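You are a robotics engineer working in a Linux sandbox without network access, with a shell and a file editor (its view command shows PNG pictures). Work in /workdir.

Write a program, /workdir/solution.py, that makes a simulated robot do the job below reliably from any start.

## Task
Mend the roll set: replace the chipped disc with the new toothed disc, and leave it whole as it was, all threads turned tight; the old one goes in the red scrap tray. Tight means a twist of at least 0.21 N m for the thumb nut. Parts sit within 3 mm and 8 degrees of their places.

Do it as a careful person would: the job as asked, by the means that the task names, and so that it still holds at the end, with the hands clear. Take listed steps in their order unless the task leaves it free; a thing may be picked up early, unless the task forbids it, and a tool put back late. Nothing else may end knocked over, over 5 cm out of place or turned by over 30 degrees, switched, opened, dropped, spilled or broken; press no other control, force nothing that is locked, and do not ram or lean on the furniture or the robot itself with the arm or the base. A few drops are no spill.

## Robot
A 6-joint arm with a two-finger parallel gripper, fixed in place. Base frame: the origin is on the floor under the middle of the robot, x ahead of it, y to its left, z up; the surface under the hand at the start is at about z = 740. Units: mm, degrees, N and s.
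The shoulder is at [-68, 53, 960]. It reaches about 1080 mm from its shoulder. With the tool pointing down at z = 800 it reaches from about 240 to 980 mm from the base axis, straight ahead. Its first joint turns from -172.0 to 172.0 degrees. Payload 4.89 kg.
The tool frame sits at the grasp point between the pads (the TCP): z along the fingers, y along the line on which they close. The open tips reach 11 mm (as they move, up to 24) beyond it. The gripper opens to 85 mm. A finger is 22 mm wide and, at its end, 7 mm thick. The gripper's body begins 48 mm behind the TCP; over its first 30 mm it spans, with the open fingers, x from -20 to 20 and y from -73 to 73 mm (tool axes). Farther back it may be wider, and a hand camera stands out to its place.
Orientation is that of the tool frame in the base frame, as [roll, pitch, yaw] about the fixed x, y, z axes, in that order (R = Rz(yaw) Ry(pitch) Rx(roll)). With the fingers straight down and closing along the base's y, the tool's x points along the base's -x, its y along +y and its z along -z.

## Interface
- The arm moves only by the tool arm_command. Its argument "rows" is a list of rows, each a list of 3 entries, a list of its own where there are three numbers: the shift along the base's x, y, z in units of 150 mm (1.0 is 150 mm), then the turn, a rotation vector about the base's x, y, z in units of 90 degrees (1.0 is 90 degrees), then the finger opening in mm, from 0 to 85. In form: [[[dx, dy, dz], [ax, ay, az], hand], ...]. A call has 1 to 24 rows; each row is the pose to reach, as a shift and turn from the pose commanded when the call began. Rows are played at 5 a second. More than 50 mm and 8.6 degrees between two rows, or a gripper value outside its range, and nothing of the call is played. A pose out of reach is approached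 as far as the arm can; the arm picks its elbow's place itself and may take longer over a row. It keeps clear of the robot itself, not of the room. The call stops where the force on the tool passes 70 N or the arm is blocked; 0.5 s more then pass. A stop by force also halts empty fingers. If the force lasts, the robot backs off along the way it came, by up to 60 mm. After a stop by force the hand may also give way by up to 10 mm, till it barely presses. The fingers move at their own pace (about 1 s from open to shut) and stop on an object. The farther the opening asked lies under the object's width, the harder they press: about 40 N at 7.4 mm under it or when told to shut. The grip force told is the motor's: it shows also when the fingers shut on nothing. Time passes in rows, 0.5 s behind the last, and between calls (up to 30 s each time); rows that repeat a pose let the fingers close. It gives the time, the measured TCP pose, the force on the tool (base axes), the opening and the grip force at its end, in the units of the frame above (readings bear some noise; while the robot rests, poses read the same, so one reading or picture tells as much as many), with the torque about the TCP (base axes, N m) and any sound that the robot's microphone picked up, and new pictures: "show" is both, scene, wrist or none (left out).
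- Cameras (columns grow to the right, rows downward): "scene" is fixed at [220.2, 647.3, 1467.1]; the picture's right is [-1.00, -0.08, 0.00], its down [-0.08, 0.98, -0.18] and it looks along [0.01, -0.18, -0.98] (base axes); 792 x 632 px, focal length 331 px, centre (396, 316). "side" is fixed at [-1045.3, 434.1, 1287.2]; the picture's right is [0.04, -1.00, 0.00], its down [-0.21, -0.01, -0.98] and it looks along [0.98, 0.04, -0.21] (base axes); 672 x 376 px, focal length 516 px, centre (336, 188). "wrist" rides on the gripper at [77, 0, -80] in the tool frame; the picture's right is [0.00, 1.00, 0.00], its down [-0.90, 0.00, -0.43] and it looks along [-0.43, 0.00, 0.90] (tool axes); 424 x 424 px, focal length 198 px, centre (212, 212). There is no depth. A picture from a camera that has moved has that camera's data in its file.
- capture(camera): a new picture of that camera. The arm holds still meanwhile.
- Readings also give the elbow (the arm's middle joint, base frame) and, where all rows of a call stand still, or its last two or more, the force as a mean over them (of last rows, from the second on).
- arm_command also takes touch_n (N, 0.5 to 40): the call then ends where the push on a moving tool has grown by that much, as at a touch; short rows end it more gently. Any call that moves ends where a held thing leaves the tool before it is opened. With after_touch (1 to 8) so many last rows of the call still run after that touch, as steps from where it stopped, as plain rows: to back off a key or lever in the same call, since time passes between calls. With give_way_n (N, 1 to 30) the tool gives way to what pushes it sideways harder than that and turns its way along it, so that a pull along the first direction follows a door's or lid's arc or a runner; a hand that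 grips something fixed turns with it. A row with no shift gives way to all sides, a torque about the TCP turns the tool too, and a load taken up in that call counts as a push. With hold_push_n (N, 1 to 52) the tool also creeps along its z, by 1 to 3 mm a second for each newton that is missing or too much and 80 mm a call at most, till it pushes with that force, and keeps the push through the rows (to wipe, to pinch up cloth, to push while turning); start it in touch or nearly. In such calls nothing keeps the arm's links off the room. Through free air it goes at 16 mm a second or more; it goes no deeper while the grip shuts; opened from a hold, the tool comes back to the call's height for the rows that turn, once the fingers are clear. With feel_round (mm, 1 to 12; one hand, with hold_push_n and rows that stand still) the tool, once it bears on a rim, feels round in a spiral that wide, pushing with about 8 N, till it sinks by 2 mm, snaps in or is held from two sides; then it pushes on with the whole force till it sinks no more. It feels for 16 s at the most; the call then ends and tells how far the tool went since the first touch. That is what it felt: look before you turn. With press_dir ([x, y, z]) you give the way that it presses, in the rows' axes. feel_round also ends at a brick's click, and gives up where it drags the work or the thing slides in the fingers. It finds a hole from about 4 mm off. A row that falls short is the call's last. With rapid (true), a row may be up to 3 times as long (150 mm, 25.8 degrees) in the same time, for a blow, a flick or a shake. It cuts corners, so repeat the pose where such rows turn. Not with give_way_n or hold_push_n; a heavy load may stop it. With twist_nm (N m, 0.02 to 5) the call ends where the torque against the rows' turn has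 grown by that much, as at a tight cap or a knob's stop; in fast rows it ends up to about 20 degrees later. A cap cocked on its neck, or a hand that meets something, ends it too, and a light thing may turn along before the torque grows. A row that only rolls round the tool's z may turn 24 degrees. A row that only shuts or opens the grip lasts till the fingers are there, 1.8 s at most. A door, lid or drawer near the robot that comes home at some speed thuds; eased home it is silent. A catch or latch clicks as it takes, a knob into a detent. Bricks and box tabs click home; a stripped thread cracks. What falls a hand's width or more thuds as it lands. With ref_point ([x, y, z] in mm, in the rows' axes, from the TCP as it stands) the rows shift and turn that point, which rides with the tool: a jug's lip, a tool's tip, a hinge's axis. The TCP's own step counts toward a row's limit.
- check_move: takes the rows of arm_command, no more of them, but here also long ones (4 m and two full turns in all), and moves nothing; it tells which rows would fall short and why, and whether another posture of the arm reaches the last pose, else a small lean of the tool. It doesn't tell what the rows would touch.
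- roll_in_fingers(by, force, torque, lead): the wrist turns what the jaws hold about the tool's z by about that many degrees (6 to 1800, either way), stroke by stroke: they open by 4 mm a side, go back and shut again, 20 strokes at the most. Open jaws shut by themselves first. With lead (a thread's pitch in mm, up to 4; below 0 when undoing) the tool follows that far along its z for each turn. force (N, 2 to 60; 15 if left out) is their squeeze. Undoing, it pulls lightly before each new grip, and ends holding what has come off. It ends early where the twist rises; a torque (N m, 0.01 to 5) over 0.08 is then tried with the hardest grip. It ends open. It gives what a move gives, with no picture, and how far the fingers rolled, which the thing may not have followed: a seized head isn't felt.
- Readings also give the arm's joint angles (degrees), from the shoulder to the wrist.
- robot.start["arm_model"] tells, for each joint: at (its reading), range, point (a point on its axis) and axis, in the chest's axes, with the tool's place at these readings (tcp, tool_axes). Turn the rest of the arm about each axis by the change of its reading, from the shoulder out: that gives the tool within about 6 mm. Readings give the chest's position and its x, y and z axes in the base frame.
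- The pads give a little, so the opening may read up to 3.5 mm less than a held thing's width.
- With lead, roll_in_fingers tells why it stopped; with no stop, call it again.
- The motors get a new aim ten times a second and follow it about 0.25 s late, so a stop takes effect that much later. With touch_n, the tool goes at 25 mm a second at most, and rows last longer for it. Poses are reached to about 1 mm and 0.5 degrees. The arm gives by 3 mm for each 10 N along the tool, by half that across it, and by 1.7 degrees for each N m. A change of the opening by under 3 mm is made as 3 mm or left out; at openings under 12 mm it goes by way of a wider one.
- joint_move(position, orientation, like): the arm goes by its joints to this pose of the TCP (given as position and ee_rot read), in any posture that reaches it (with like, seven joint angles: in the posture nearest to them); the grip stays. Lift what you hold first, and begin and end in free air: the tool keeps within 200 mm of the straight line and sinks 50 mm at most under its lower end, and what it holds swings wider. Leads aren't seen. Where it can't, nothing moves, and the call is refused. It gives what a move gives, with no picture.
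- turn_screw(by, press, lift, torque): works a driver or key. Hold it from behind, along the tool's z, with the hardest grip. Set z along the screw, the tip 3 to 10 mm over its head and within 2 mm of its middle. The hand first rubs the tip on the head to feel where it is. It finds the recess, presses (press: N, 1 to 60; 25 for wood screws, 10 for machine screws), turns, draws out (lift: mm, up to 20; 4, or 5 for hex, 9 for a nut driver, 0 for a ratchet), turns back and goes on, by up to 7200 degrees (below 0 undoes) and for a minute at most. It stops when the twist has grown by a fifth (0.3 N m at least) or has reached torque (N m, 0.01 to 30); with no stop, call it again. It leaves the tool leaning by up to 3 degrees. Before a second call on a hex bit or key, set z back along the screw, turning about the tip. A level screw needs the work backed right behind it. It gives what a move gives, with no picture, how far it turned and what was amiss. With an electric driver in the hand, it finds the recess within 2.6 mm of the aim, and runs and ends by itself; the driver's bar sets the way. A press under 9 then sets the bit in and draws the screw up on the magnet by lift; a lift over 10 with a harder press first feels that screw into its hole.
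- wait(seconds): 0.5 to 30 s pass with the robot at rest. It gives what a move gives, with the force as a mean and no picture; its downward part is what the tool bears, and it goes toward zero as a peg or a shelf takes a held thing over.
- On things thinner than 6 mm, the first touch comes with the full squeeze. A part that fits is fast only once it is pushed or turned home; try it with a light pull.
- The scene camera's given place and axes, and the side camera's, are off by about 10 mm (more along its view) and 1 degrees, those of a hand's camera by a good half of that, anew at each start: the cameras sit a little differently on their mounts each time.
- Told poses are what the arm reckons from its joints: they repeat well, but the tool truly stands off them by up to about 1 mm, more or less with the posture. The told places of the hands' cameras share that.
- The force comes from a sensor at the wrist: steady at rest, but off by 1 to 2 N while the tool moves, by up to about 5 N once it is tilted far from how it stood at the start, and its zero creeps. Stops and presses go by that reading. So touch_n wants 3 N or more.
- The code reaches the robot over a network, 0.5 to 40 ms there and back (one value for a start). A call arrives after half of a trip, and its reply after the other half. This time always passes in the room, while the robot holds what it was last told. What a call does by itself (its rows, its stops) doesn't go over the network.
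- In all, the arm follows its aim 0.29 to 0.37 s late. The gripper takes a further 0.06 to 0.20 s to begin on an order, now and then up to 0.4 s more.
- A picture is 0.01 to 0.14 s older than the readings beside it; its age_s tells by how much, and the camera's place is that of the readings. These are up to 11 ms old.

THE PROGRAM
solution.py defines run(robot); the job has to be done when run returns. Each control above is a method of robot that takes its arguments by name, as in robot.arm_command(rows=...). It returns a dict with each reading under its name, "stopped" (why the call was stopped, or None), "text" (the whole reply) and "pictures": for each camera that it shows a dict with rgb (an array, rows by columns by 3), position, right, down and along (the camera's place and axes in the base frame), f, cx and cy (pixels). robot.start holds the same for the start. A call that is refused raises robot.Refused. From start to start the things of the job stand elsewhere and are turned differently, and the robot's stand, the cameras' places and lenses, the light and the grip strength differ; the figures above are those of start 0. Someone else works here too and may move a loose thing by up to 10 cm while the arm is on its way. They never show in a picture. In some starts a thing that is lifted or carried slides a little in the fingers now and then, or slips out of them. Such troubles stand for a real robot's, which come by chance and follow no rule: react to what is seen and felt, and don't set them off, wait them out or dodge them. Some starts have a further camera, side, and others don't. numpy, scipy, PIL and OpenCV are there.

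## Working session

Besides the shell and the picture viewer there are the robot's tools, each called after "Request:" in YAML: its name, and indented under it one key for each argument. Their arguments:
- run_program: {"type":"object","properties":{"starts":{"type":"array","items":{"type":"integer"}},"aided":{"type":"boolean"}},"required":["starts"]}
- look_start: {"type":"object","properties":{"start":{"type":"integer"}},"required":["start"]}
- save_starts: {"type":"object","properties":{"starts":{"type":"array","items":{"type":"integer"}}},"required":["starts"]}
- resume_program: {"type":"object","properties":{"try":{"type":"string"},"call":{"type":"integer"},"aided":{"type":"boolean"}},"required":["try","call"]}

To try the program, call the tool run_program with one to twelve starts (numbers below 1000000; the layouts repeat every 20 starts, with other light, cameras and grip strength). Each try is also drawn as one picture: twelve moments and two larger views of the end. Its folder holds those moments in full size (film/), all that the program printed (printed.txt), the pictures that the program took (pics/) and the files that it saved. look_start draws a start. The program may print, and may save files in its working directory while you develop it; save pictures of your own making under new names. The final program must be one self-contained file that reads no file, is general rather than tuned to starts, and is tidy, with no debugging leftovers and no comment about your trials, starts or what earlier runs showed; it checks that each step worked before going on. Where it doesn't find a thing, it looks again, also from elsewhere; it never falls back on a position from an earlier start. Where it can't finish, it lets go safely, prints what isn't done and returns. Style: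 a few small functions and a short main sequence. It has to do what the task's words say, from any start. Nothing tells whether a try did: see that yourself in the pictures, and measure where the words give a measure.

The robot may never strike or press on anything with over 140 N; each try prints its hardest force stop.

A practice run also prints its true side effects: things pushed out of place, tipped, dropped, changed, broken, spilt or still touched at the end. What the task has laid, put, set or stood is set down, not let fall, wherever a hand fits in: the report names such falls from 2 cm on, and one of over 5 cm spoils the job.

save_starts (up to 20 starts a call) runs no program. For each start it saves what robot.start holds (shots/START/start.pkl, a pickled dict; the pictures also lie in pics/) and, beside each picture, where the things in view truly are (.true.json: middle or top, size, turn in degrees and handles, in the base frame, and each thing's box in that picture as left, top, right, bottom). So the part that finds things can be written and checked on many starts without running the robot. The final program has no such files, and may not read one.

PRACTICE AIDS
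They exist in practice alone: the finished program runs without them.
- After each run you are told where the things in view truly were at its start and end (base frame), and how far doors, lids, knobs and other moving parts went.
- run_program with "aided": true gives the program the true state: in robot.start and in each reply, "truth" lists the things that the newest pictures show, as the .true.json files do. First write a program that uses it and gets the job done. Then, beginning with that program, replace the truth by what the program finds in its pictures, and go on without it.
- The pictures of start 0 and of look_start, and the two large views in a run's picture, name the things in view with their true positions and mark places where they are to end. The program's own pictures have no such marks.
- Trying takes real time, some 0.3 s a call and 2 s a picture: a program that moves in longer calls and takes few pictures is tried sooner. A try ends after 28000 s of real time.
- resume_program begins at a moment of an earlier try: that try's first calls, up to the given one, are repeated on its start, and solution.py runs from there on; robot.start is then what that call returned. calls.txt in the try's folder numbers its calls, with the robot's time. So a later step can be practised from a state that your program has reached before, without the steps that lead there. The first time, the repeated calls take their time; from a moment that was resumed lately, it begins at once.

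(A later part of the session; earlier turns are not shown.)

View /workdir/v/a.jpg

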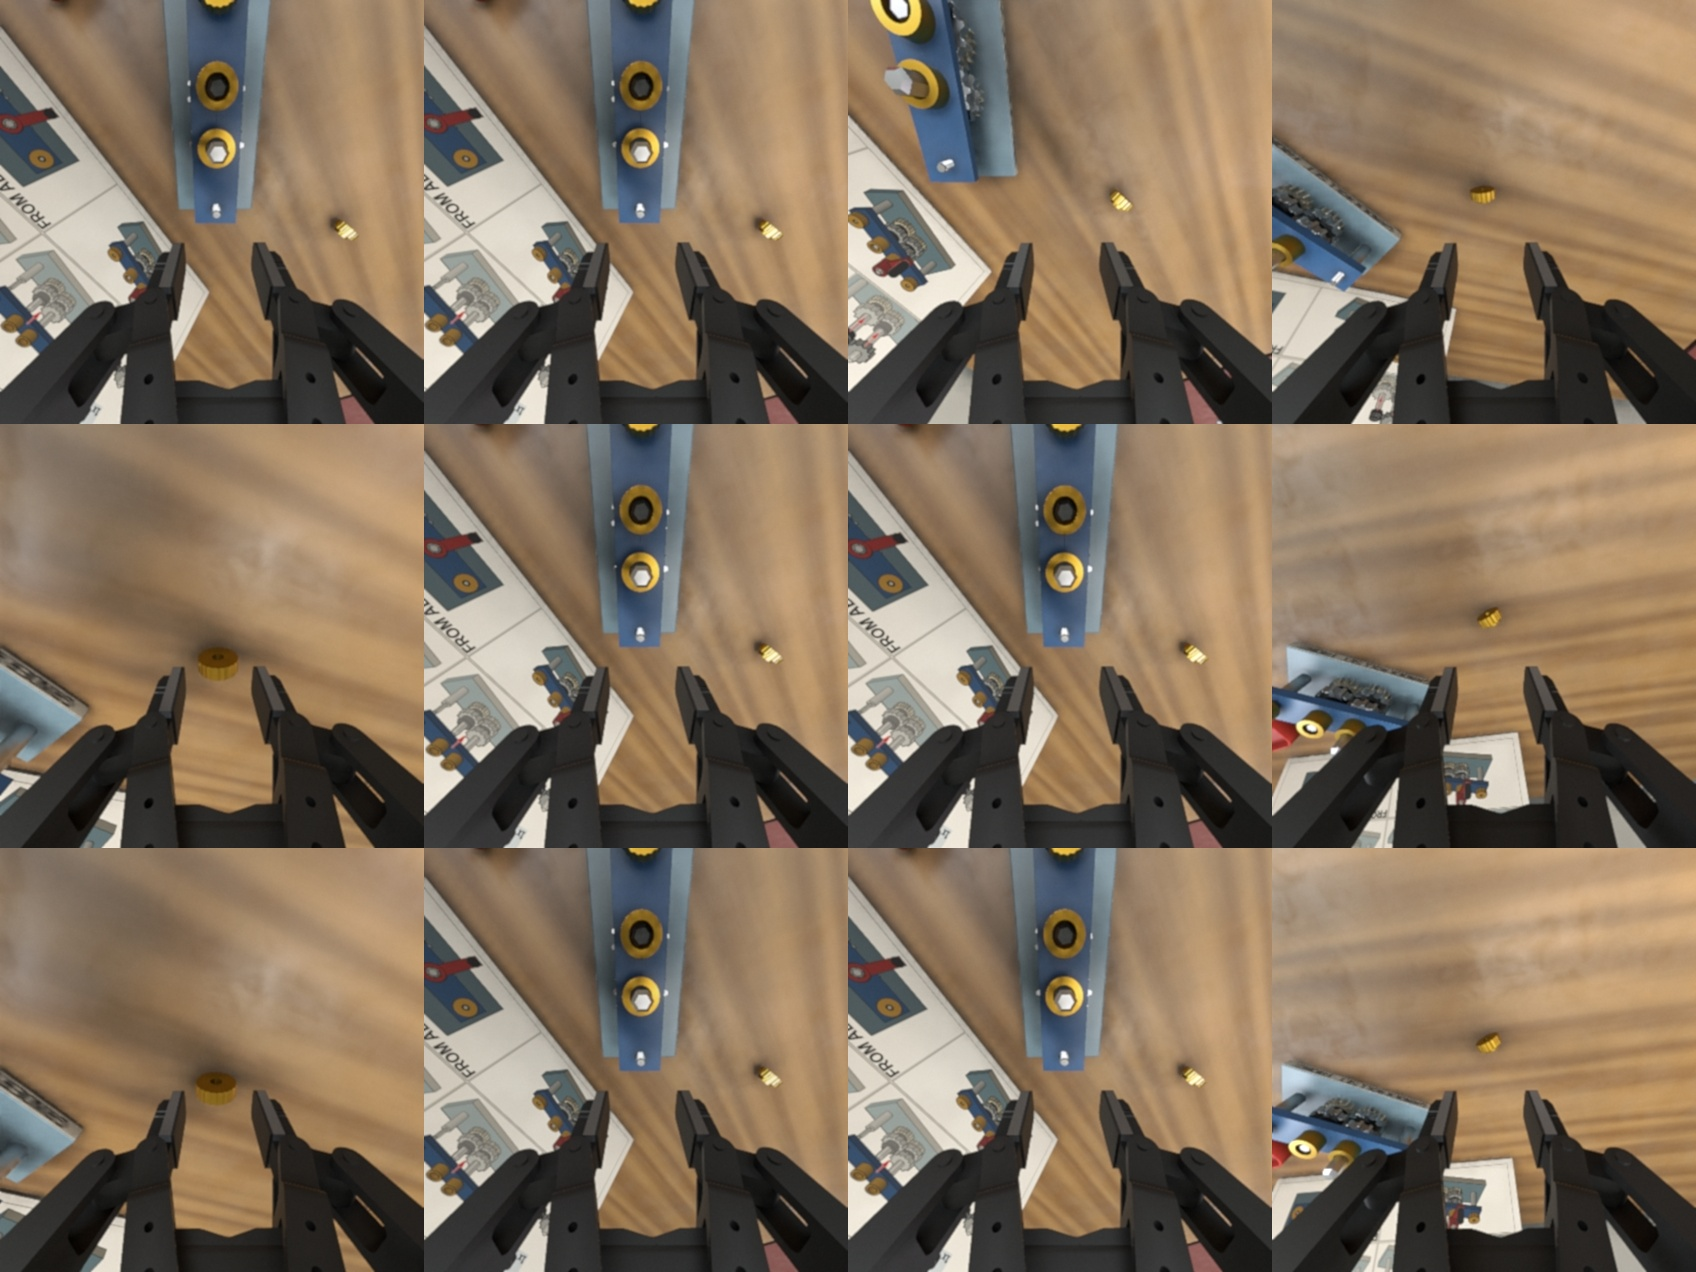

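```bash
cd /workdir; ls; wc -l dev/p*.py dev/hook.py; cat dev/build.py; cat dev/p1_vision.py
```

```text
dev
pics
runs
shots
solution.py
start0
v
  315 dev/p1_vision.py
  326 dev/p2_things.py
  545 dev/p3_job.py
   94 dev/hook.py
 1280 total
import sys
d='/workdir/dev/'
s=''.join(open(d+f).read() for f in ('p1_vision.py','p2_things.py','p3_job.py'))
open(d+'sol.py','w').write(s)
if 'final' not in sys.argv: s+=open(d+'hook.py').read().replace('_DROP = 0.0','_DROP = '+(sys.argv[1] if sys.argv[1:] else '0.0')).replace('_TOPPLE = ()','_TOPPLE = '+repr(sys.argv[2:]))
open('/workdir/solution.py','w').write(s); print(len(s.splitlines()),'lines')
from contextlib import suppress
from dataclasses import dataclass
from itertools import product

import cv2
import numpy as np
from scipy import ndimage
from scipy.spatial import ConvexHull
from scipy.spatial.transform import Rotation

inv = np.linalg.inv
norm = np.linalg.norm

TABLE = 740.0
ARM_AXIS = np.array([60.0, 0.0])
FLAT = (0, 1, 5)


# ---------------------------------------------------------------- geometry

def rigid(x=0.0, y=0.0, z=0.0, rx=0.0, ry=0.0, rz=0.0):
    """A 4x4 pose from a shift (mm) and a rotation vector (degrees)."""
    pose = np.eye(4)
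    pose[:3, :3] = cv2.Rodrigues(np.radians([rx, ry, rz]))[0]
    pose[:3, 3] = x, y, z
    return pose


def apply(pose, points):
    return np.asarray(points, float) @ pose[:3, :3].T + pose[:3, 3]


def turn_of(pose):
    return Rotation.from_matrix(pose[:3, :3]).as_rotvec(degrees=True)


def yaw_of(pose):
    return np.degrees(np.arctan2(pose[1, 0], pose[0, 0]))


def wrap(angle, period=360):
    return (angle + period / 2) % period - period / 2


def apart(a, b):
    return norm(a[:2, 3] - b[:2, 3])


def polar(radius, degrees):
    angle = np.radians(degrees)
    return np.stack([radius * np.cos(angle), radius * np.sin(angle)], -1)


def circle(diameter, x=0):
    return polar(diameter / 2, np.arange(0, 360, 10)) + [x, 0]


def hexagon(flats, x=0, turn=0):
    return polar(flats / 3 ** 0.5, np.arange(30, 390, 60) + turn) + [x, 0]


def box(length, width, x=0, corner=0):
    corners = np.array([[1, 1], [-1, 1], [-1, -1], [1, -1]]) * [length / 2 - corner, width / 2 - corner] + [x, 0]
    if not corner:
        return corners
    return np.vstack([c + polar(corner, np.arange(0, 91, 30) + 90 * i) for i, c in enumerate(corners)])


def trace(a, b, normal=(0, 0, 0)):
    """Rows of point, direction and normal, about 1.2 mm apart on a line. A sharp edge has no normal."""
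    count = max(1, round(norm(b - a) / 1.2))
    return [[a + (b - a) * (i + 0.5) / count, (b - a) / norm(b - a), normal] for i in range(count)]


def rim(outline, z):
    corners = np.c_[outline, np.full(len(outline), z)]
    return [row for a, b in zip(corners, np.roll(corners, -1, 0)) for row in trace(a, b)]


def flanks(outline, low, high):
    """Lines along a prism's wall; each shows as an edge where it is seen in profile."""
    normals = outline - outline.mean(0)
    return [row for corner, normal in zip(outline, normals)
            for row in trace(np.append(corner, low), np.append(corner, high), np.append(normal / norm(normal), 0))]


def solid(corners):
    """The planes that bound the convex hull of some corners."""
    return np.unique(ConvexHull(corners).equations.round(5), axis=0)


def column(outline, low, high):
    return solid([[x, y, z] for x, y in outline for z in (low, high)])


class Shape:
    """A body of prisms, each (outline, bottom, top, bores...), as edge points and convex solids.

    The prisms stand upright, unless rest gives the pose in which the body lies.
    """

    def __init__(self, *prisms, rest=np.eye(4)):
        self.prisms, self.solids, rows = prisms, [], []
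        for outline, low, high, *bores in prisms:
            hulls = [column(outline, low, high)] + [column(bore, low - 1, high + 1) for bore in bores]
            self.solids.append([hull @ inv(rest) for hull in hulls])
            rows += [row for line in (outline, *bores) for z in (low, high) for row in rim(line, z)]
            if abs(rest[2, 2]) < 0.5:
                rows += flanks(outline, low, high)
        self.points, self.directions, self.normals = np.moveaxis(np.array(rows) @ rest[:3, :3].T, 1, 0)
        self.points += rest[:3, 3]
        self.radius = norm(self.points[:, :2], axis=1).max()
        above = np.array([0, 0, 1e5])
        self.top = self.shown(above, self.normals.any(1) | ~hidden(self.points + [0, 0, 1], above, self.solids, -0.3))

    def shown(self, eye, among):
        """Which of some points show as edges to an eye."""
        sight = (eye - self.points) / norm(eye - self.points, axis=1, keepdims=True)
        shown = among & (abs((sight * self.normals).sum(1)) < 0.09) & (abs((sight * self.directions).sum(1)) < 0.85)
        shown[shown] = ~hidden(self.points[shown], eye, self.solids, 0.2)
        return shown

    def placed(self, pose):
        """The prisms, shifted and turned about the vertical."""
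        def shifted(outline):
            return outline @ pose[:2, :2].T + pose[:2, 3]
        return [(shifted(outline), low + pose[2, 3], high + pose[2, 3], *map(shifted, bores))
                for outline, low, high, *bores in self.prisms]


def hidden(points, eye, solids, slack):
    """Which points the solids (each a hull and its bores, all thinner by slack) hide from the eye."""
    def span(planes, shrink):
        near = points @ planes[:, :3].T + planes[:, 3] + shrink
        far = planes[:, :3] @ eye + planes[:, 3] + shrink
        cut = near / np.where(near == far, 1e-9, near - far)
        return np.where(near >= far, cut, 0).max(1).clip(0), np.where(near < far, cut, 1).min(1).clip(None, 1)
    result = np.zeros(len(points), bool)
    for hull, *bores in solids:
        enter, leave = span(hull, slack)
        blocked = enter < leave
        for bore in bores:
            first, last = span(bore, -slack)
            blocked &= (first > enter) | (last < leave)
        result |= blocked
    return result


# ---------------------------------------------------------------- vision

def hand_solids(opening):
    """The gripper's body, pads and links in the tool frame."""
    gap = opening / 2
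    tip = np.interp(opening, [28, 40, 48, 60, 85], [23.8, 22.5, 21.4, 18.9, 10.8])
    solids = [[column(box(76, 80), -75, -52)]]
    for side in (-1, 1):
        link = (gap, tip - 38), (gap + 30, tip - 38), (12, -60), (73, -60)
        solids += [[column(box(22, 8) + [0, side * (gap + 4)], tip - 40, tip)],
                   [solid([[x, side * y, z] for x in (-19, 19) for y, z in link])]]
    return solids


def white_balance(rgb):
    """Gains that take out part of the hand camera's colour cast, judged by the black fingers low in its picture."""
    low = rgb[-120:].reshape(-1, 3)
    fingers = low[low.sum(1) <= np.percentile(low.sum(1), 35)].mean(0) + 4
    return (fingers.mean() / fingers) ** 0.5


class View:
    """A picture, the camera's pose and the solids that stand in its way."""

    def __init__(self, picture, balance=1):
        self.rgb = (picture['rgb'] * balance).astype(np.float32)
        self.focal, self.centre = picture['f'], np.array([picture['cx'], picture['cy']]) - 0.5
        self.camera = np.eye(4)
        self.camera[:3] = np.transpose([picture[key] for key in ('right', 'down', 'along', 'position')])
        self.tool, self.screens = None, []

    def project(self, points, shift=np.eye(4)):
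        local = apply(inv(self.camera @ shift), points)
        return self.centre + self.focal * local[..., :2] / np.maximum(local[..., 2:], 1)

    def sees(self, points, margin=0.5):
        pixels = self.project(points)
        seen = ((pixels > 4) & (pixels < np.array(self.rgb.shape[1::-1]) - 5)).all(-1)
        for pose, solids in self.screens:
            seen[seen] = ~hidden(apply(inv(pose), points[seen]), apply(inv(pose), self.camera[:3, 3]), solids, -margin)
        return seen

    def colours(self, pixels):
        x, y = np.moveaxis(pixels.astype(np.float32), -1, 0)
        return cv2.remap(self.rgb, x, y, cv2.INTER_CUBIC, borderMode=cv2.BORDER_REPLICATE).clip(0)

    def flat(self, grid, z):
        """The picture as it falls on a grid of (x, y) at one height."""
        return self.colours(self.project(np.dstack([grid, np.full(grid.shape[:2], z)])))

    def sees_flat(self, grid, z):
        return self.sees(np.dstack([grid, np.full(grid.shape[:2], z)]), 4)


def match_edges(view, shape, pose, reach):
    """Pairs the visible edge points with the sharpest colour step up to reach pixels across them.

    Returns the points, the steps' pixels, the ways across and how distinct each step is (0 to 1).
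    """
    seen = shape.shown(apply(inv(pose), view.camera[:3, 3]), view.sees(apply(pose, shape.points)))
    points = shape.points[seen]
    if not len(points):
        return points, np.zeros((0, 2)), np.zeros((0, 2)), np.zeros(0)
    pixels = view.project(apply(pose, points))
    along = view.project(apply(pose, points + 0.5 * shape.directions[seen])) - pixels
    along /= norm(along, axis=1, keepdims=True) + 1e-9
    across = along[:, ::-1] * [1, -1]
    steps = np.arange(-reach - 0.5, reach + 0.6, 0.5)
    line = pixels[:, None] + steps[:, None] * across[:, None]

    def slope(way):
        return norm(view.colours(line + 0.6 * way[:, None]) - view.colours(line - 0.6 * way[:, None]), axis=2)
    sharp = slope(across)
    peak = (sharp[:, 1:-1] >= sharp[:, :-2]) & (sharp[:, 1:-1] > sharp[:, 2:])
    contrast = ((sharp - slope(along)).clip(0) / (4 + 0.08 * view.colours(line).mean(2)))[:, 1:-1] * peak
    rows, best = np.arange(len(points)), (contrast * np.exp(-2 * (steps[1:-1] / reach) ** 2)).argmax(1)
    before, at, after = (sharp[rows, best + i] for i in range(3))
    offset = steps[best + 1] + (0.25 * (after - before) / np.maximum(2 * at - before - after, 1e-3)).clip(-0.5, 0.5)
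    return points, pixels + offset[:, None] * across, across, 1 - 1 / (1 + contrast[rows, best] ** 2)


def adjust(pose, views, matches, spread, free, cameras=False):
    """Moves a pose about its free axes, and the cameras if asked, so that matched edges meet.

    Returns the pose and the share of edge points that then lie on a distinct edge.
    """
    weights = np.concatenate([match[3] for match in matches])
    if len(weights) < 30:
        return pose, 0.0
    axes = np.eye(12)[[*free, *(range(6, 12) if cameras else ())]]

    def misses(change):
        moved, shift = pose @ rigid(*change[:6]), rigid(*change[6:])
        return np.concatenate([((view.project(apply(moved, points), shift) - found) * across).sum(1)
                               for view, (points, found, across, _) in zip(views, matches)])
    change = np.zeros(12)
    miss = misses(change)
    slopes = np.array([misses(0.01 * axis) - miss for axis in axes]) / 0.01
    for _ in range(6):
        trusted = slopes * weights / (1 + (miss / spread) ** 2)
        change -= np.linalg.solve(trusted @ slopes.T + 0.02 * np.eye(len(axes)), trusted @ miss) @ axes
        miss = misses(change)
    for view in views:
        view.camera = view.camera @ rigid(*change[6:])
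    return pose @ rigid(*change[:6]), float(np.mean(weights * (abs(miss) < 0.8)))


def fit(shape, pose, views, free=FLAT, reaches=(4, 3, 2, 1.5, 1.5), cameras=False):
    """Settles a shape on its edges in the views. Returns the pose and how well it fits (0 to 1)."""
    for reach in reaches:
        matches = [match_edges(view, shape, pose, reach) for view in views]
        pose, quality = adjust(pose, views, matches, 0.3 * reach, free, cameras)
    return pose, quality


def quality_of(result):
    return result[1]


def bore_yaw(view, centre):
    """The direction of a hexagonal bore's flats, from the edges round the centre of its rim."""
    axis = np.arange(-11, 11.1, 0.5)
    grid = np.dstack(np.meshgrid(axis, axis))
    along_y, along_x = np.gradient(view.flat(grid + centre[:2], centre[2]).mean(2))
    slope = (along_x + 1j * along_y)[norm(grid, axis=2) < 10.5]
    return np.degrees(np.angle((slope ** 6 / (abs(slope) ** 5 + 1e-6)).sum())) / 6


def edge_field(image, seen):
    """The edges of an image as two channels: their doubled angle, with a length of up to 1."""
    image = cv2.GaussianBlur(image, (0, 0), 0.7)
    slope = (cv2.Sobel(image, -1, 1, 0) + 1j * cv2.Sobel(image, -1, 0, 1)) / 8
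    field = seen * (slope ** 2).sum(2) / ((abs(slope) ** 2).sum(2) + (3 + 0.05 * image.mean(2)) ** 2)
    return np.dstack([field.real, field.imag]).astype(np.float32)


def edge_pattern(points, directions, half):
    """What edge_field shows for edge points, given in pixels from the middle of a square."""
    pattern = np.zeros((2 * half + 1, 2 * half + 1), complex)
    x, y = (points.T + half).round().astype(int)
    np.add.at(pattern, (y, x), 1j * directions[:, 0] - directions[:, 1])
    pattern = ndimage.gaussian_filter(pattern, 0.9)
    pattern = pattern ** 2 / (abs(pattern) + 1e-9)
    return np.dstack([pattern.real, pattern.imag]).astype(np.float32)


def scan(view, shape, period, centre, radius):
    """Likely poses of a shape on the table within a radius of a centre, the likeliest first."""
    step = max((view.camera[2, 3] - TABLE) / view.focal, shape.radius / 35, 0.9)
    half, reach = int(shape.radius / step) + 3, int(radius / step)
    axis = step * np.arange(-reach - half, reach + half + 1)
    grid = np.dstack(np.meshgrid(axis, axis)) + centre
    top, heights = shape.top, shape.points[:, 2]
    layers = [top & (heights // 5 == band) for band in np.unique(heights // 5)]
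    layers = [(rows, TABLE + heights[rows].mean()) for rows in layers if rows.sum() > 0.05 * top.sum()]
    fields = [edge_field(view.flat(grid, z), view.sees_flat(grid, z)) for _, z in layers]
    yaws = np.arange(0, period, np.degrees(1.8 * step / shape.radius))
    scores = np.zeros((len(yaws), 2 * reach + 1, 2 * reach + 1), np.float32)
    for score, yaw in zip(scores, yaws):
        turn = rigid(rz=yaw)
        for (rows, _), field in zip(layers, fields):
            pattern = edge_pattern(apply(turn, shape.points[rows])[:, :2] / step, apply(turn, shape.directions[rows]), half)
            score += cv2.matchTemplate(field, pattern, cv2.TM_CCORR)
    best = scores.max(0)
    peaks = np.argwhere((best == ndimage.maximum_filter(best, 7)) & (best > 0.2 * best.max()))
    peaks = sorted(peaks, key=lambda peak: -best[tuple(peak)])[:250]
    return [rigid(*grid[y + half, x + half], TABLE, rz=yaws[scores[:, y, x].argmax()]) for y, x in peaks]
```

```bash
cd /workdir; cat dev/p2_things.py
```

```text
def chroma(rgb):
    """Redness and yellowness as one complex number that doesn't depend on brightness."""
    logs = np.log(rgb + 4)
    return logs[..., 0] - logs[..., 1] + 1j * (logs[..., 1] - logs[..., 2])


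# ---------------------------------------------------------------- the things

@dataclass(eq=False)
class Kind:
    shape: Shape
    period: float        # it looks the same after this turn
    face: list           # points on its upper face
    colour: tuple        # that face's chroma, and how far it may be off
    width: float = 0     # between the fingers, which close along its y
    height: float = 0    # of the TCP over its bottom when it is gripped
    twins: tuple = (0,)  # turns after which it looks nearly the same, or the same but for its bore
    fair: float = 0.55   # the least fit that counts, as a share of the best that the camera gives
    fallen: tuple = ()   # the kinds that it becomes when it falls over


@dataclass(eq=False)
class Thing:
    name: str
    kind: Kind
    seat: np.ndarray = None  # its place in the frame
    entry: float = 0         # the height in the frame at which it clears its shafts or studs
    seated: bool = True
    pose: np.ndarray = None
    dropped: bool = False    # it may have fallen over

    def __post_init__(self):
        self.upright = self.kind

    def way(self, points):
        """How far points are from the box or the circle round it, or from the tray's wall, seen from above."""
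        local, corners = (points[..., :2] - self.pose[:2, 3]) @ self.pose[:2, :2], self.kind.shape.points[:, :2]
        outside = norm(local - local.clip(corners.min(0), corners.max(0)), axis=-1)
        if self.kind is TRAY:
            return np.maximum(outside, (corners.max(0) - 4 - abs(local)).min(-1))
        return np.maximum(outside, norm(local, axis=-1) - self.kind.shape.radius)

    def hides(self, points, view):
        """Whether most of some points lie behind it in a view."""
        eye = apply(inv(self.pose), view.camera[:3, 3])
        return hidden(apply(inv(self.pose), points), eye, self.kind.shape.solids, 0).mean() > 0.6


def lying(kind, rest, period=360):
    """A kind in a pose from which a turn about y, with its -x going down, leads towards upright."""
    core = apply(rest, np.multiply(kind.face, [1, 1, 0.5]))
    return Kind(Shape(*kind.shape.prisms, rest=rest), period, core, kind.colour, kind.width, 25.5, fair=0.68)


def on_edge(kind, spin=90, back=12.5):
    return rigid(-back, 0, kind.width / 2, ry=90) @ rigid(rz=spin)


def ring(radius, z):
    return [[x, y, z] for x, y in circle(2 * radius)]


TEETH = np.vstack([polar(np.array([20.1, 24.1, 24.1, 20.1]), tooth + np.array([-9, -4, 4, 9]))
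                   for tooth in range(0, 360, 30)])
BORE = hexagon(14.4)
STUDS, SHAFTS = (-76, 76), (-20, 20)
STEEL, BLUE, BRASS = (0, 0.25), (-0.2 - 0.15j, 0.55), (0.1 + 0.8j, 0.58)
RED, RUST = (0.7 + 0.05j, 0.45), (0.6 + 0.55j, 0.5)

DISC = Kind(Shape((TEETH, 0, 10, BORE)), 60, ring(14, 10), STEEL, 48, 23, (0, 30))
CHIPPED = Kind(DISC.shape, 60, DISC.face, RUST, 48, 23, (0, 30))
COLLAR = Kind(Shape((circle(28), 0, 10, BORE)), 60, ring(11, 10), STEEL, 28, 25.3, range(0, 60, 2))
NUT = Kind(Shape((circle(19.5), 0, 4, circle(8)), (circle(30), 4, 14, circle(8))), 30, ring(9, 14), BRASS, 29.5, 25.5)
PLATE = Kind(Shape((box(184, 40), 0, 10, *[circle(8.2, x) for x in STUDS], *[circle(16.5, x) for x in SHAFTS]),
                   *[(circle(28.2, x), 10, 26, circle(16.5, x)) for x in SHAFTS]),
             180, [[x, y, 10] for x in (-60, -50, 50, 60) for y in (-12, 0, 12)], BLUE, 40, 24, fair=0.45)
CRANK = Kind(Shape((circle(27), 0, 18, hexagon(14.4, turn=30)), (box(56, 15.2, 38.3), 0, 5), (circle(16.4, 58), 6, 37)),
             360, ring(11, 18), RED, 27, 29)
DISC.fallen, CHIPPED.fallen, COLLAR.fallen = ([lying(kind, on_edge(kind))] for kind in (DISC, CHIPPED, COLLAR))
NUT.fallen = [lying(NUT, on_edge(NUT)), lying(NUT, rigid(z=14, ry=180), 30)]
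CRANK.fallen = [lying(CRANK, on_edge(CRANK, spin, 17.5)) for spin in (-84.8, 84.8)]
TRAY = Kind(Shape((box(130, 100, corner=12), 2, 24, box(122, 92, corner=9))), 180, ring(38, 4), RED, fair=0.45)
BARE_FRAME = [(box(198.6, 89), 0, 14.8), (hexagon(10, -20), 16, 104), (hexagon(10, 20, 10), 16, 82),
              *[(circle(16, x), 16, 57) for x in STUDS], *[(circle(6.3, x), 57, 80) for x in STUDS],
              *DISC.shape.placed(rigid(-20, 0, 26)), *COLLAR.shape.placed(rigid(-20, 0, 36)),
              *COLLAR.shape.placed(rigid(20, 0, 26, rz=10))]
FRAME_FACE = [[x, y, 16] for x in range(-90, 91, 15) for y in (-35, 35)]


def frame_kind(parts):
    """The frame with those parts that sit on it."""
    prisms = [prism for part in parts if part.seated for prism in part.kind.shape.placed(part.seat)]
    return Kind(Shape(*BARE_FRAME, *prisms), 360, FRAME_FACE, BLUE, twins=(0, 180), fair=0.6)


def looks_like(view, kind, pose):
    """Whether enough of a thing's upper face is in view, and has its colour or glints."""
    face = apply(pose, kind.face)
    seen = view.sees(face)
    if seen.mean() < 0.25:
        return False
    rgb = np.median(view.colours(view.project(face[seen])[None])[0], 0)
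    return rgb.min() > 200 or abs(chroma(rgb) - kind.colour[0]) < kind.colour[1]


class Table:
    """A map of the table top: its outline, and where the hand camera has shown it bare."""
    CELL = 5
    AXIS = np.arange(-1300, 1300, CELL)
    GRID = np.dstack(np.meshgrid(AXIS, AXIS))
    NEAR = abs(norm(GRID - ARM_AXIS, axis=2) - 650) < 250

    def __init__(self, scene):
        self.wood, _ = self.classify(scene, 2000)
        self.bare = np.zeros_like(self.wood)
        self.measure()

    def classify(self, view, distance):
        """The cells that show the warm colour which prevails within the arm's reach, and those free of edges."""
        image = cv2.blur(view.flat(self.GRID, TABLE), (2, 2))
        tints = chroma(image)
        seen = norm(self.GRID - view.camera[:2, 3], axis=2) < distance
        seen[seen] = view.sees_flat(self.GRID[seen][None], TABLE)[0]
        near = tints[seen & self.NEAR]
        warm = near[abs(np.angle(near, deg=True) - 55) < 30]
        warm = warm[abs(warm) >= np.median(abs(warm))]
        ratio = tints / complex(np.median(warm.real), np.median(warm.imag))
        steps = ndimage.morphological_gradient(np.dstack([ratio.real, ratio.imag, np.log(image.mean(2) + 4)]), (3, 3, 1))
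        masks = (ratio.real > 0.6) & (abs(np.angle(ratio)) < 0.4), steps.max(2) < 0.25
        return [ndimage.binary_opening(seen & mask, iterations=2) for mask in masks]

    def measure(self):
        """The outline is the hull of the wide patches of wood that lie together, with only glare or things between."""
        def inside(cells):
            return ndimage.distance_transform_edt(cells) * self.CELL
        wide = inside(self.wood) > 50
        groups, _ = ndimage.label(inside(~wide) < 250)
        top = wide & (groups == np.bincount(groups[wide & self.NEAR]).argmax())
        hull = cv2.convexHull(np.argwhere(top)[:, ::-1].astype(np.int32))
        core = cv2.fillConvexPoly(np.zeros(top.shape, np.uint8), hull, 1) > 0
        self.room, self.depth = inside(self.bare), 45 + inside(core) - inside(~core)

    def add(self, view):
        """Bare is the wood, and the glare into which it fades without an edge."""
        wood, smooth = self.classify(view, 800)
        self.wood |= wood
        self.bare |= ndimage.binary_closing(wood | ndimage.binary_propagation(wood & smooth, mask=smooth), iterations=3)
        self.measure()

    def omit(self, thing):
        """Counts the place of a thing as bare, since the thing is kept track of by itself."""
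        self.bare |= ndimage.binary_fill_holes(thing.way(self.GRID) < 20)
        self.measure()

    def read(self, layer, points):
        """A layer's values at points: room is the way to anything that isn't bare, depth that to the table's edge."""
        cells = ((np.asarray(points)[..., :2] - self.AXIS[0]) / self.CELL).round().astype(int).clip(0, len(self.AXIS) - 1)
        return layer[cells[..., 1], cells[..., 0]]

    def margin(self, points):
        """How far the hand and the wrist's housing stay inside the table's edge with the tool over points."""
        heading = shoulder_angle(points)
        housing = points - polar(100, heading) + polar(225, heading - 90)
        return np.minimum(self.read(self.depth, points) - 115, self.read(self.depth, housing) - 45)


# ---------------------------------------------------------------- the arm

TRAVEL, SURVEY = 900.0, 1130.0
SURVEY_RADII = (640, 760, 520)
ROLL_LIMIT = 160
DOWN = rigid(rx=180)
HAND_CORNERS = [[x, side * y, z] for x, y, z in ((0, 35, 22), (0, 55, -15), (0, 73, -48), (50, 30, -48), (95, 25, -55))
                for side in (-1, 1)]
HAND_CAMERA = rigid(77, 0, -80) @ rigid(ry=-25.48) @ rigid(rz=90)


class Setback(Exception):
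    """A step went wrong in a way that a new try may mend."""


class Stuck(Exception):
    """The job can't be finished."""


def bearing(points):
    return np.degrees(np.arctan2(points[..., 1] - ARM_AXIS[1], points[..., 0] - ARM_AXIS[0]))


def shoulder_angle(points):
    return bearing(points) - np.degrees(np.arcsin(133 / norm(points - ARM_AXIS, axis=-1).clip(200)))


def upright(point, z, yaw=None):
    """The tool pointing down; its camera stands towards yaw, or else towards the robot."""
    return rigid(point[0], point[1], z, rz=bearing(point) + 180 if yaw is None else yaw) @ DOWN


def raised(pose, by):
    return rigid(z=by) @ pose


def at_height(pose, z):
    return raised(pose, z - pose[2, 3])


def wrist_roll(pose):
    """The angle of the last joint at a pose of the tool."""
    return wrap(shoulder_angle(pose[:2, 3]) - yaw_of(pose) + 180)


def in_reach(pose):
    """Whether upper arm and forearm span the way from the shoulder to the wrist."""
    wrist = apply(pose, [0, 0, -242])
    return np.hypot((norm(wrist[:2] - ARM_AXIS) ** 2 - 133 ** 2) ** 0.5 - 100, wrist[2] - 960) < 803


class Arm:
    def __init__(self, robot):
        self.robot, self.reading = robot, robot.start
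        self.aim, self.opening = self.measured(), 85.0
        self.mount, self.camera_offsets = HAND_CAMERA, []
        self.part = self.hold = None  # what is held, and its pose in the tool frame
        self.balance = white_balance(robot.start['pictures']['wrist']['rgb'])

    def measured(self):
        pose = rigid(*self.reading['position'])
        pose[:3, :3] = Rotation.from_euler('xyz', self.reading['ee_rot'], degrees=True).as_matrix()
        return pose

    def row(self, pose):
        return [((pose - self.aim)[:3, 3] / 150).tolist(), (turn_of(pose @ inv(self.aim)) / 90).tolist(), self.opening]

    def play(self, poses, **options):
        """Goes through poses in one call. Returns why the call stopped, if it did."""
        self.reading = self.robot.arm_command(rows=[self.row(pose) for pose in poses], **options)
        stopped = self.reading['stopped']
        self.aim = self.measured() if stopped or 'hold_push_n' in options else poses[-1]
        if self.part and abs(self.reading['width'] - self.part.kind.width) > 5:
            part, self.part = self.part, None
            part.pose, part.dropped = rigid(*self.aim[:2, 3], TABLE, rz=yaw_of(self.aim @ self.hold)), True
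            raise Setback('it slipped from the fingers')
        return stopped

    def path(self, goal, step):
        """A straight way to a goal that keeps the last joint within its range."""
        start = self.aim
        spin = wrap(yaw_of(goal) - yaw_of(start))
        spin += 360 * round((self.reading['joint angles'][-1] - spin - wrist_roll(goal)) / 360)
        shift, tilt = (goal - start)[:3, 3], turn_of(inv(start) @ rigid(rz=-spin) @ goal)
        count = int(max(norm(shift) / step, (abs(spin) + norm(tilt)) / 8)) + 1
        poses = []
        for share in np.arange(1, count + 1) / count:
            pose = rigid(rz=share * spin) @ start @ rigid(0, 0, 0, *(share * tilt))
            pose[:3, 3] = start[:3, 3] + share * shift
            poses.append(pose)
        return poses

    def follow(self, poses, **options):
        for first in range(0, len(poses), 20):
            stopped = self.play(poses[first:first + 20], **options)
            if stopped:
                return stopped

    def go(self, poses):
        stopped = self.follow(poses)
        if stopped:
            raise (Stuck if 'blocked' in stopped else Setback)(f'the arm met something on its way ({stopped})')

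    def move(self, goal, step=45):
        self.go(self.path(goal, step))
        error = (self.measured() - goal)[:3, 3], turn_of(self.measured() @ inv(goal))
        self.aim = rigid(0, 0, 0, *(0.25 * error[1])) @ goal
        self.aim[:3, 3] = goal[:3, 3] + 0.25 * error[0]

    def lower(self, goal, force=5, step=2.5):
        """Goes down to a goal or to a touch. Returns the height that was left."""
        if self.follow(self.path(goal, step), touch_n=force):
            self.aim = at_height(goal, self.aim[2, 3])
        return self.reading['position'][2] - goal[2, 3]

    def travel(self, goal):
        """Rises clear of the work before it goes over to a goal."""
        height = max(TRAVEL, min(goal[2, 3], self.aim[2, 3]))
        if self.aim[2, 3] < height - 5:
            self.move(at_height(self.aim, height), 20)
        self.move(at_height(goal, max(height, goal[2, 3])))
        if goal[2, 3] < height - 1:
            self.move(goal)

    def grip(self, opening):
        self.opening = float(opening)
        self.play([self.aim])

    def close_on(self, part):
        self.grip(part.kind.width - 10)
        if abs(self.reading['width'] - part.kind.width) > 3.5:
            raise Setback('the fingers did not close on it')

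    def release(self, part):
        self.part = None
        self.grip(part.kind.width + 11)

    def spin(self, degrees, rise=0.0, **options):
        """Rolls the tool about its axis, anticlockwise as seen from above. Returns why it stopped, if it did."""
        shares = np.linspace(0, 1, int(abs(degrees) / 23) + 2)[1:]
        axis, start = -self.aim[:3, 2], self.aim
        rows = [[(axis * share * rise / 150).tolist(), (axis * share * degrees / 90).tolist(), self.opening] for share in shares]
        before = self.reading['joint angles'][-1]
        self.reading = self.robot.arm_command(rows=rows, **options)
        share = (before - self.reading['joint angles'][-1]) / degrees if self.reading['stopped'] else 1
        self.aim = start @ rigid(z=-share * rise, rz=-share * degrees)
        return self.reading['stopped']

    def look(self):
        view = View(self.robot.capture(camera='wrist')['pictures']['wrist'], self.balance)
        view.tool = view.camera @ inv(HAND_CAMERA)
        self.camera_offsets.append(view.tool[:3, 3] - self.reading['position'])
        view.tool[:3, 3] -= np.median(self.camera_offsets[-12:], 0)
        view.camera = view.tool @ self.mount
        view.screens.append((view.tool, hand_solids(self.reading['width'])))
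        if self.part:
            view.screens.append((view.tool @ self.hold, self.part.kind.shape.solids))
        return view
```

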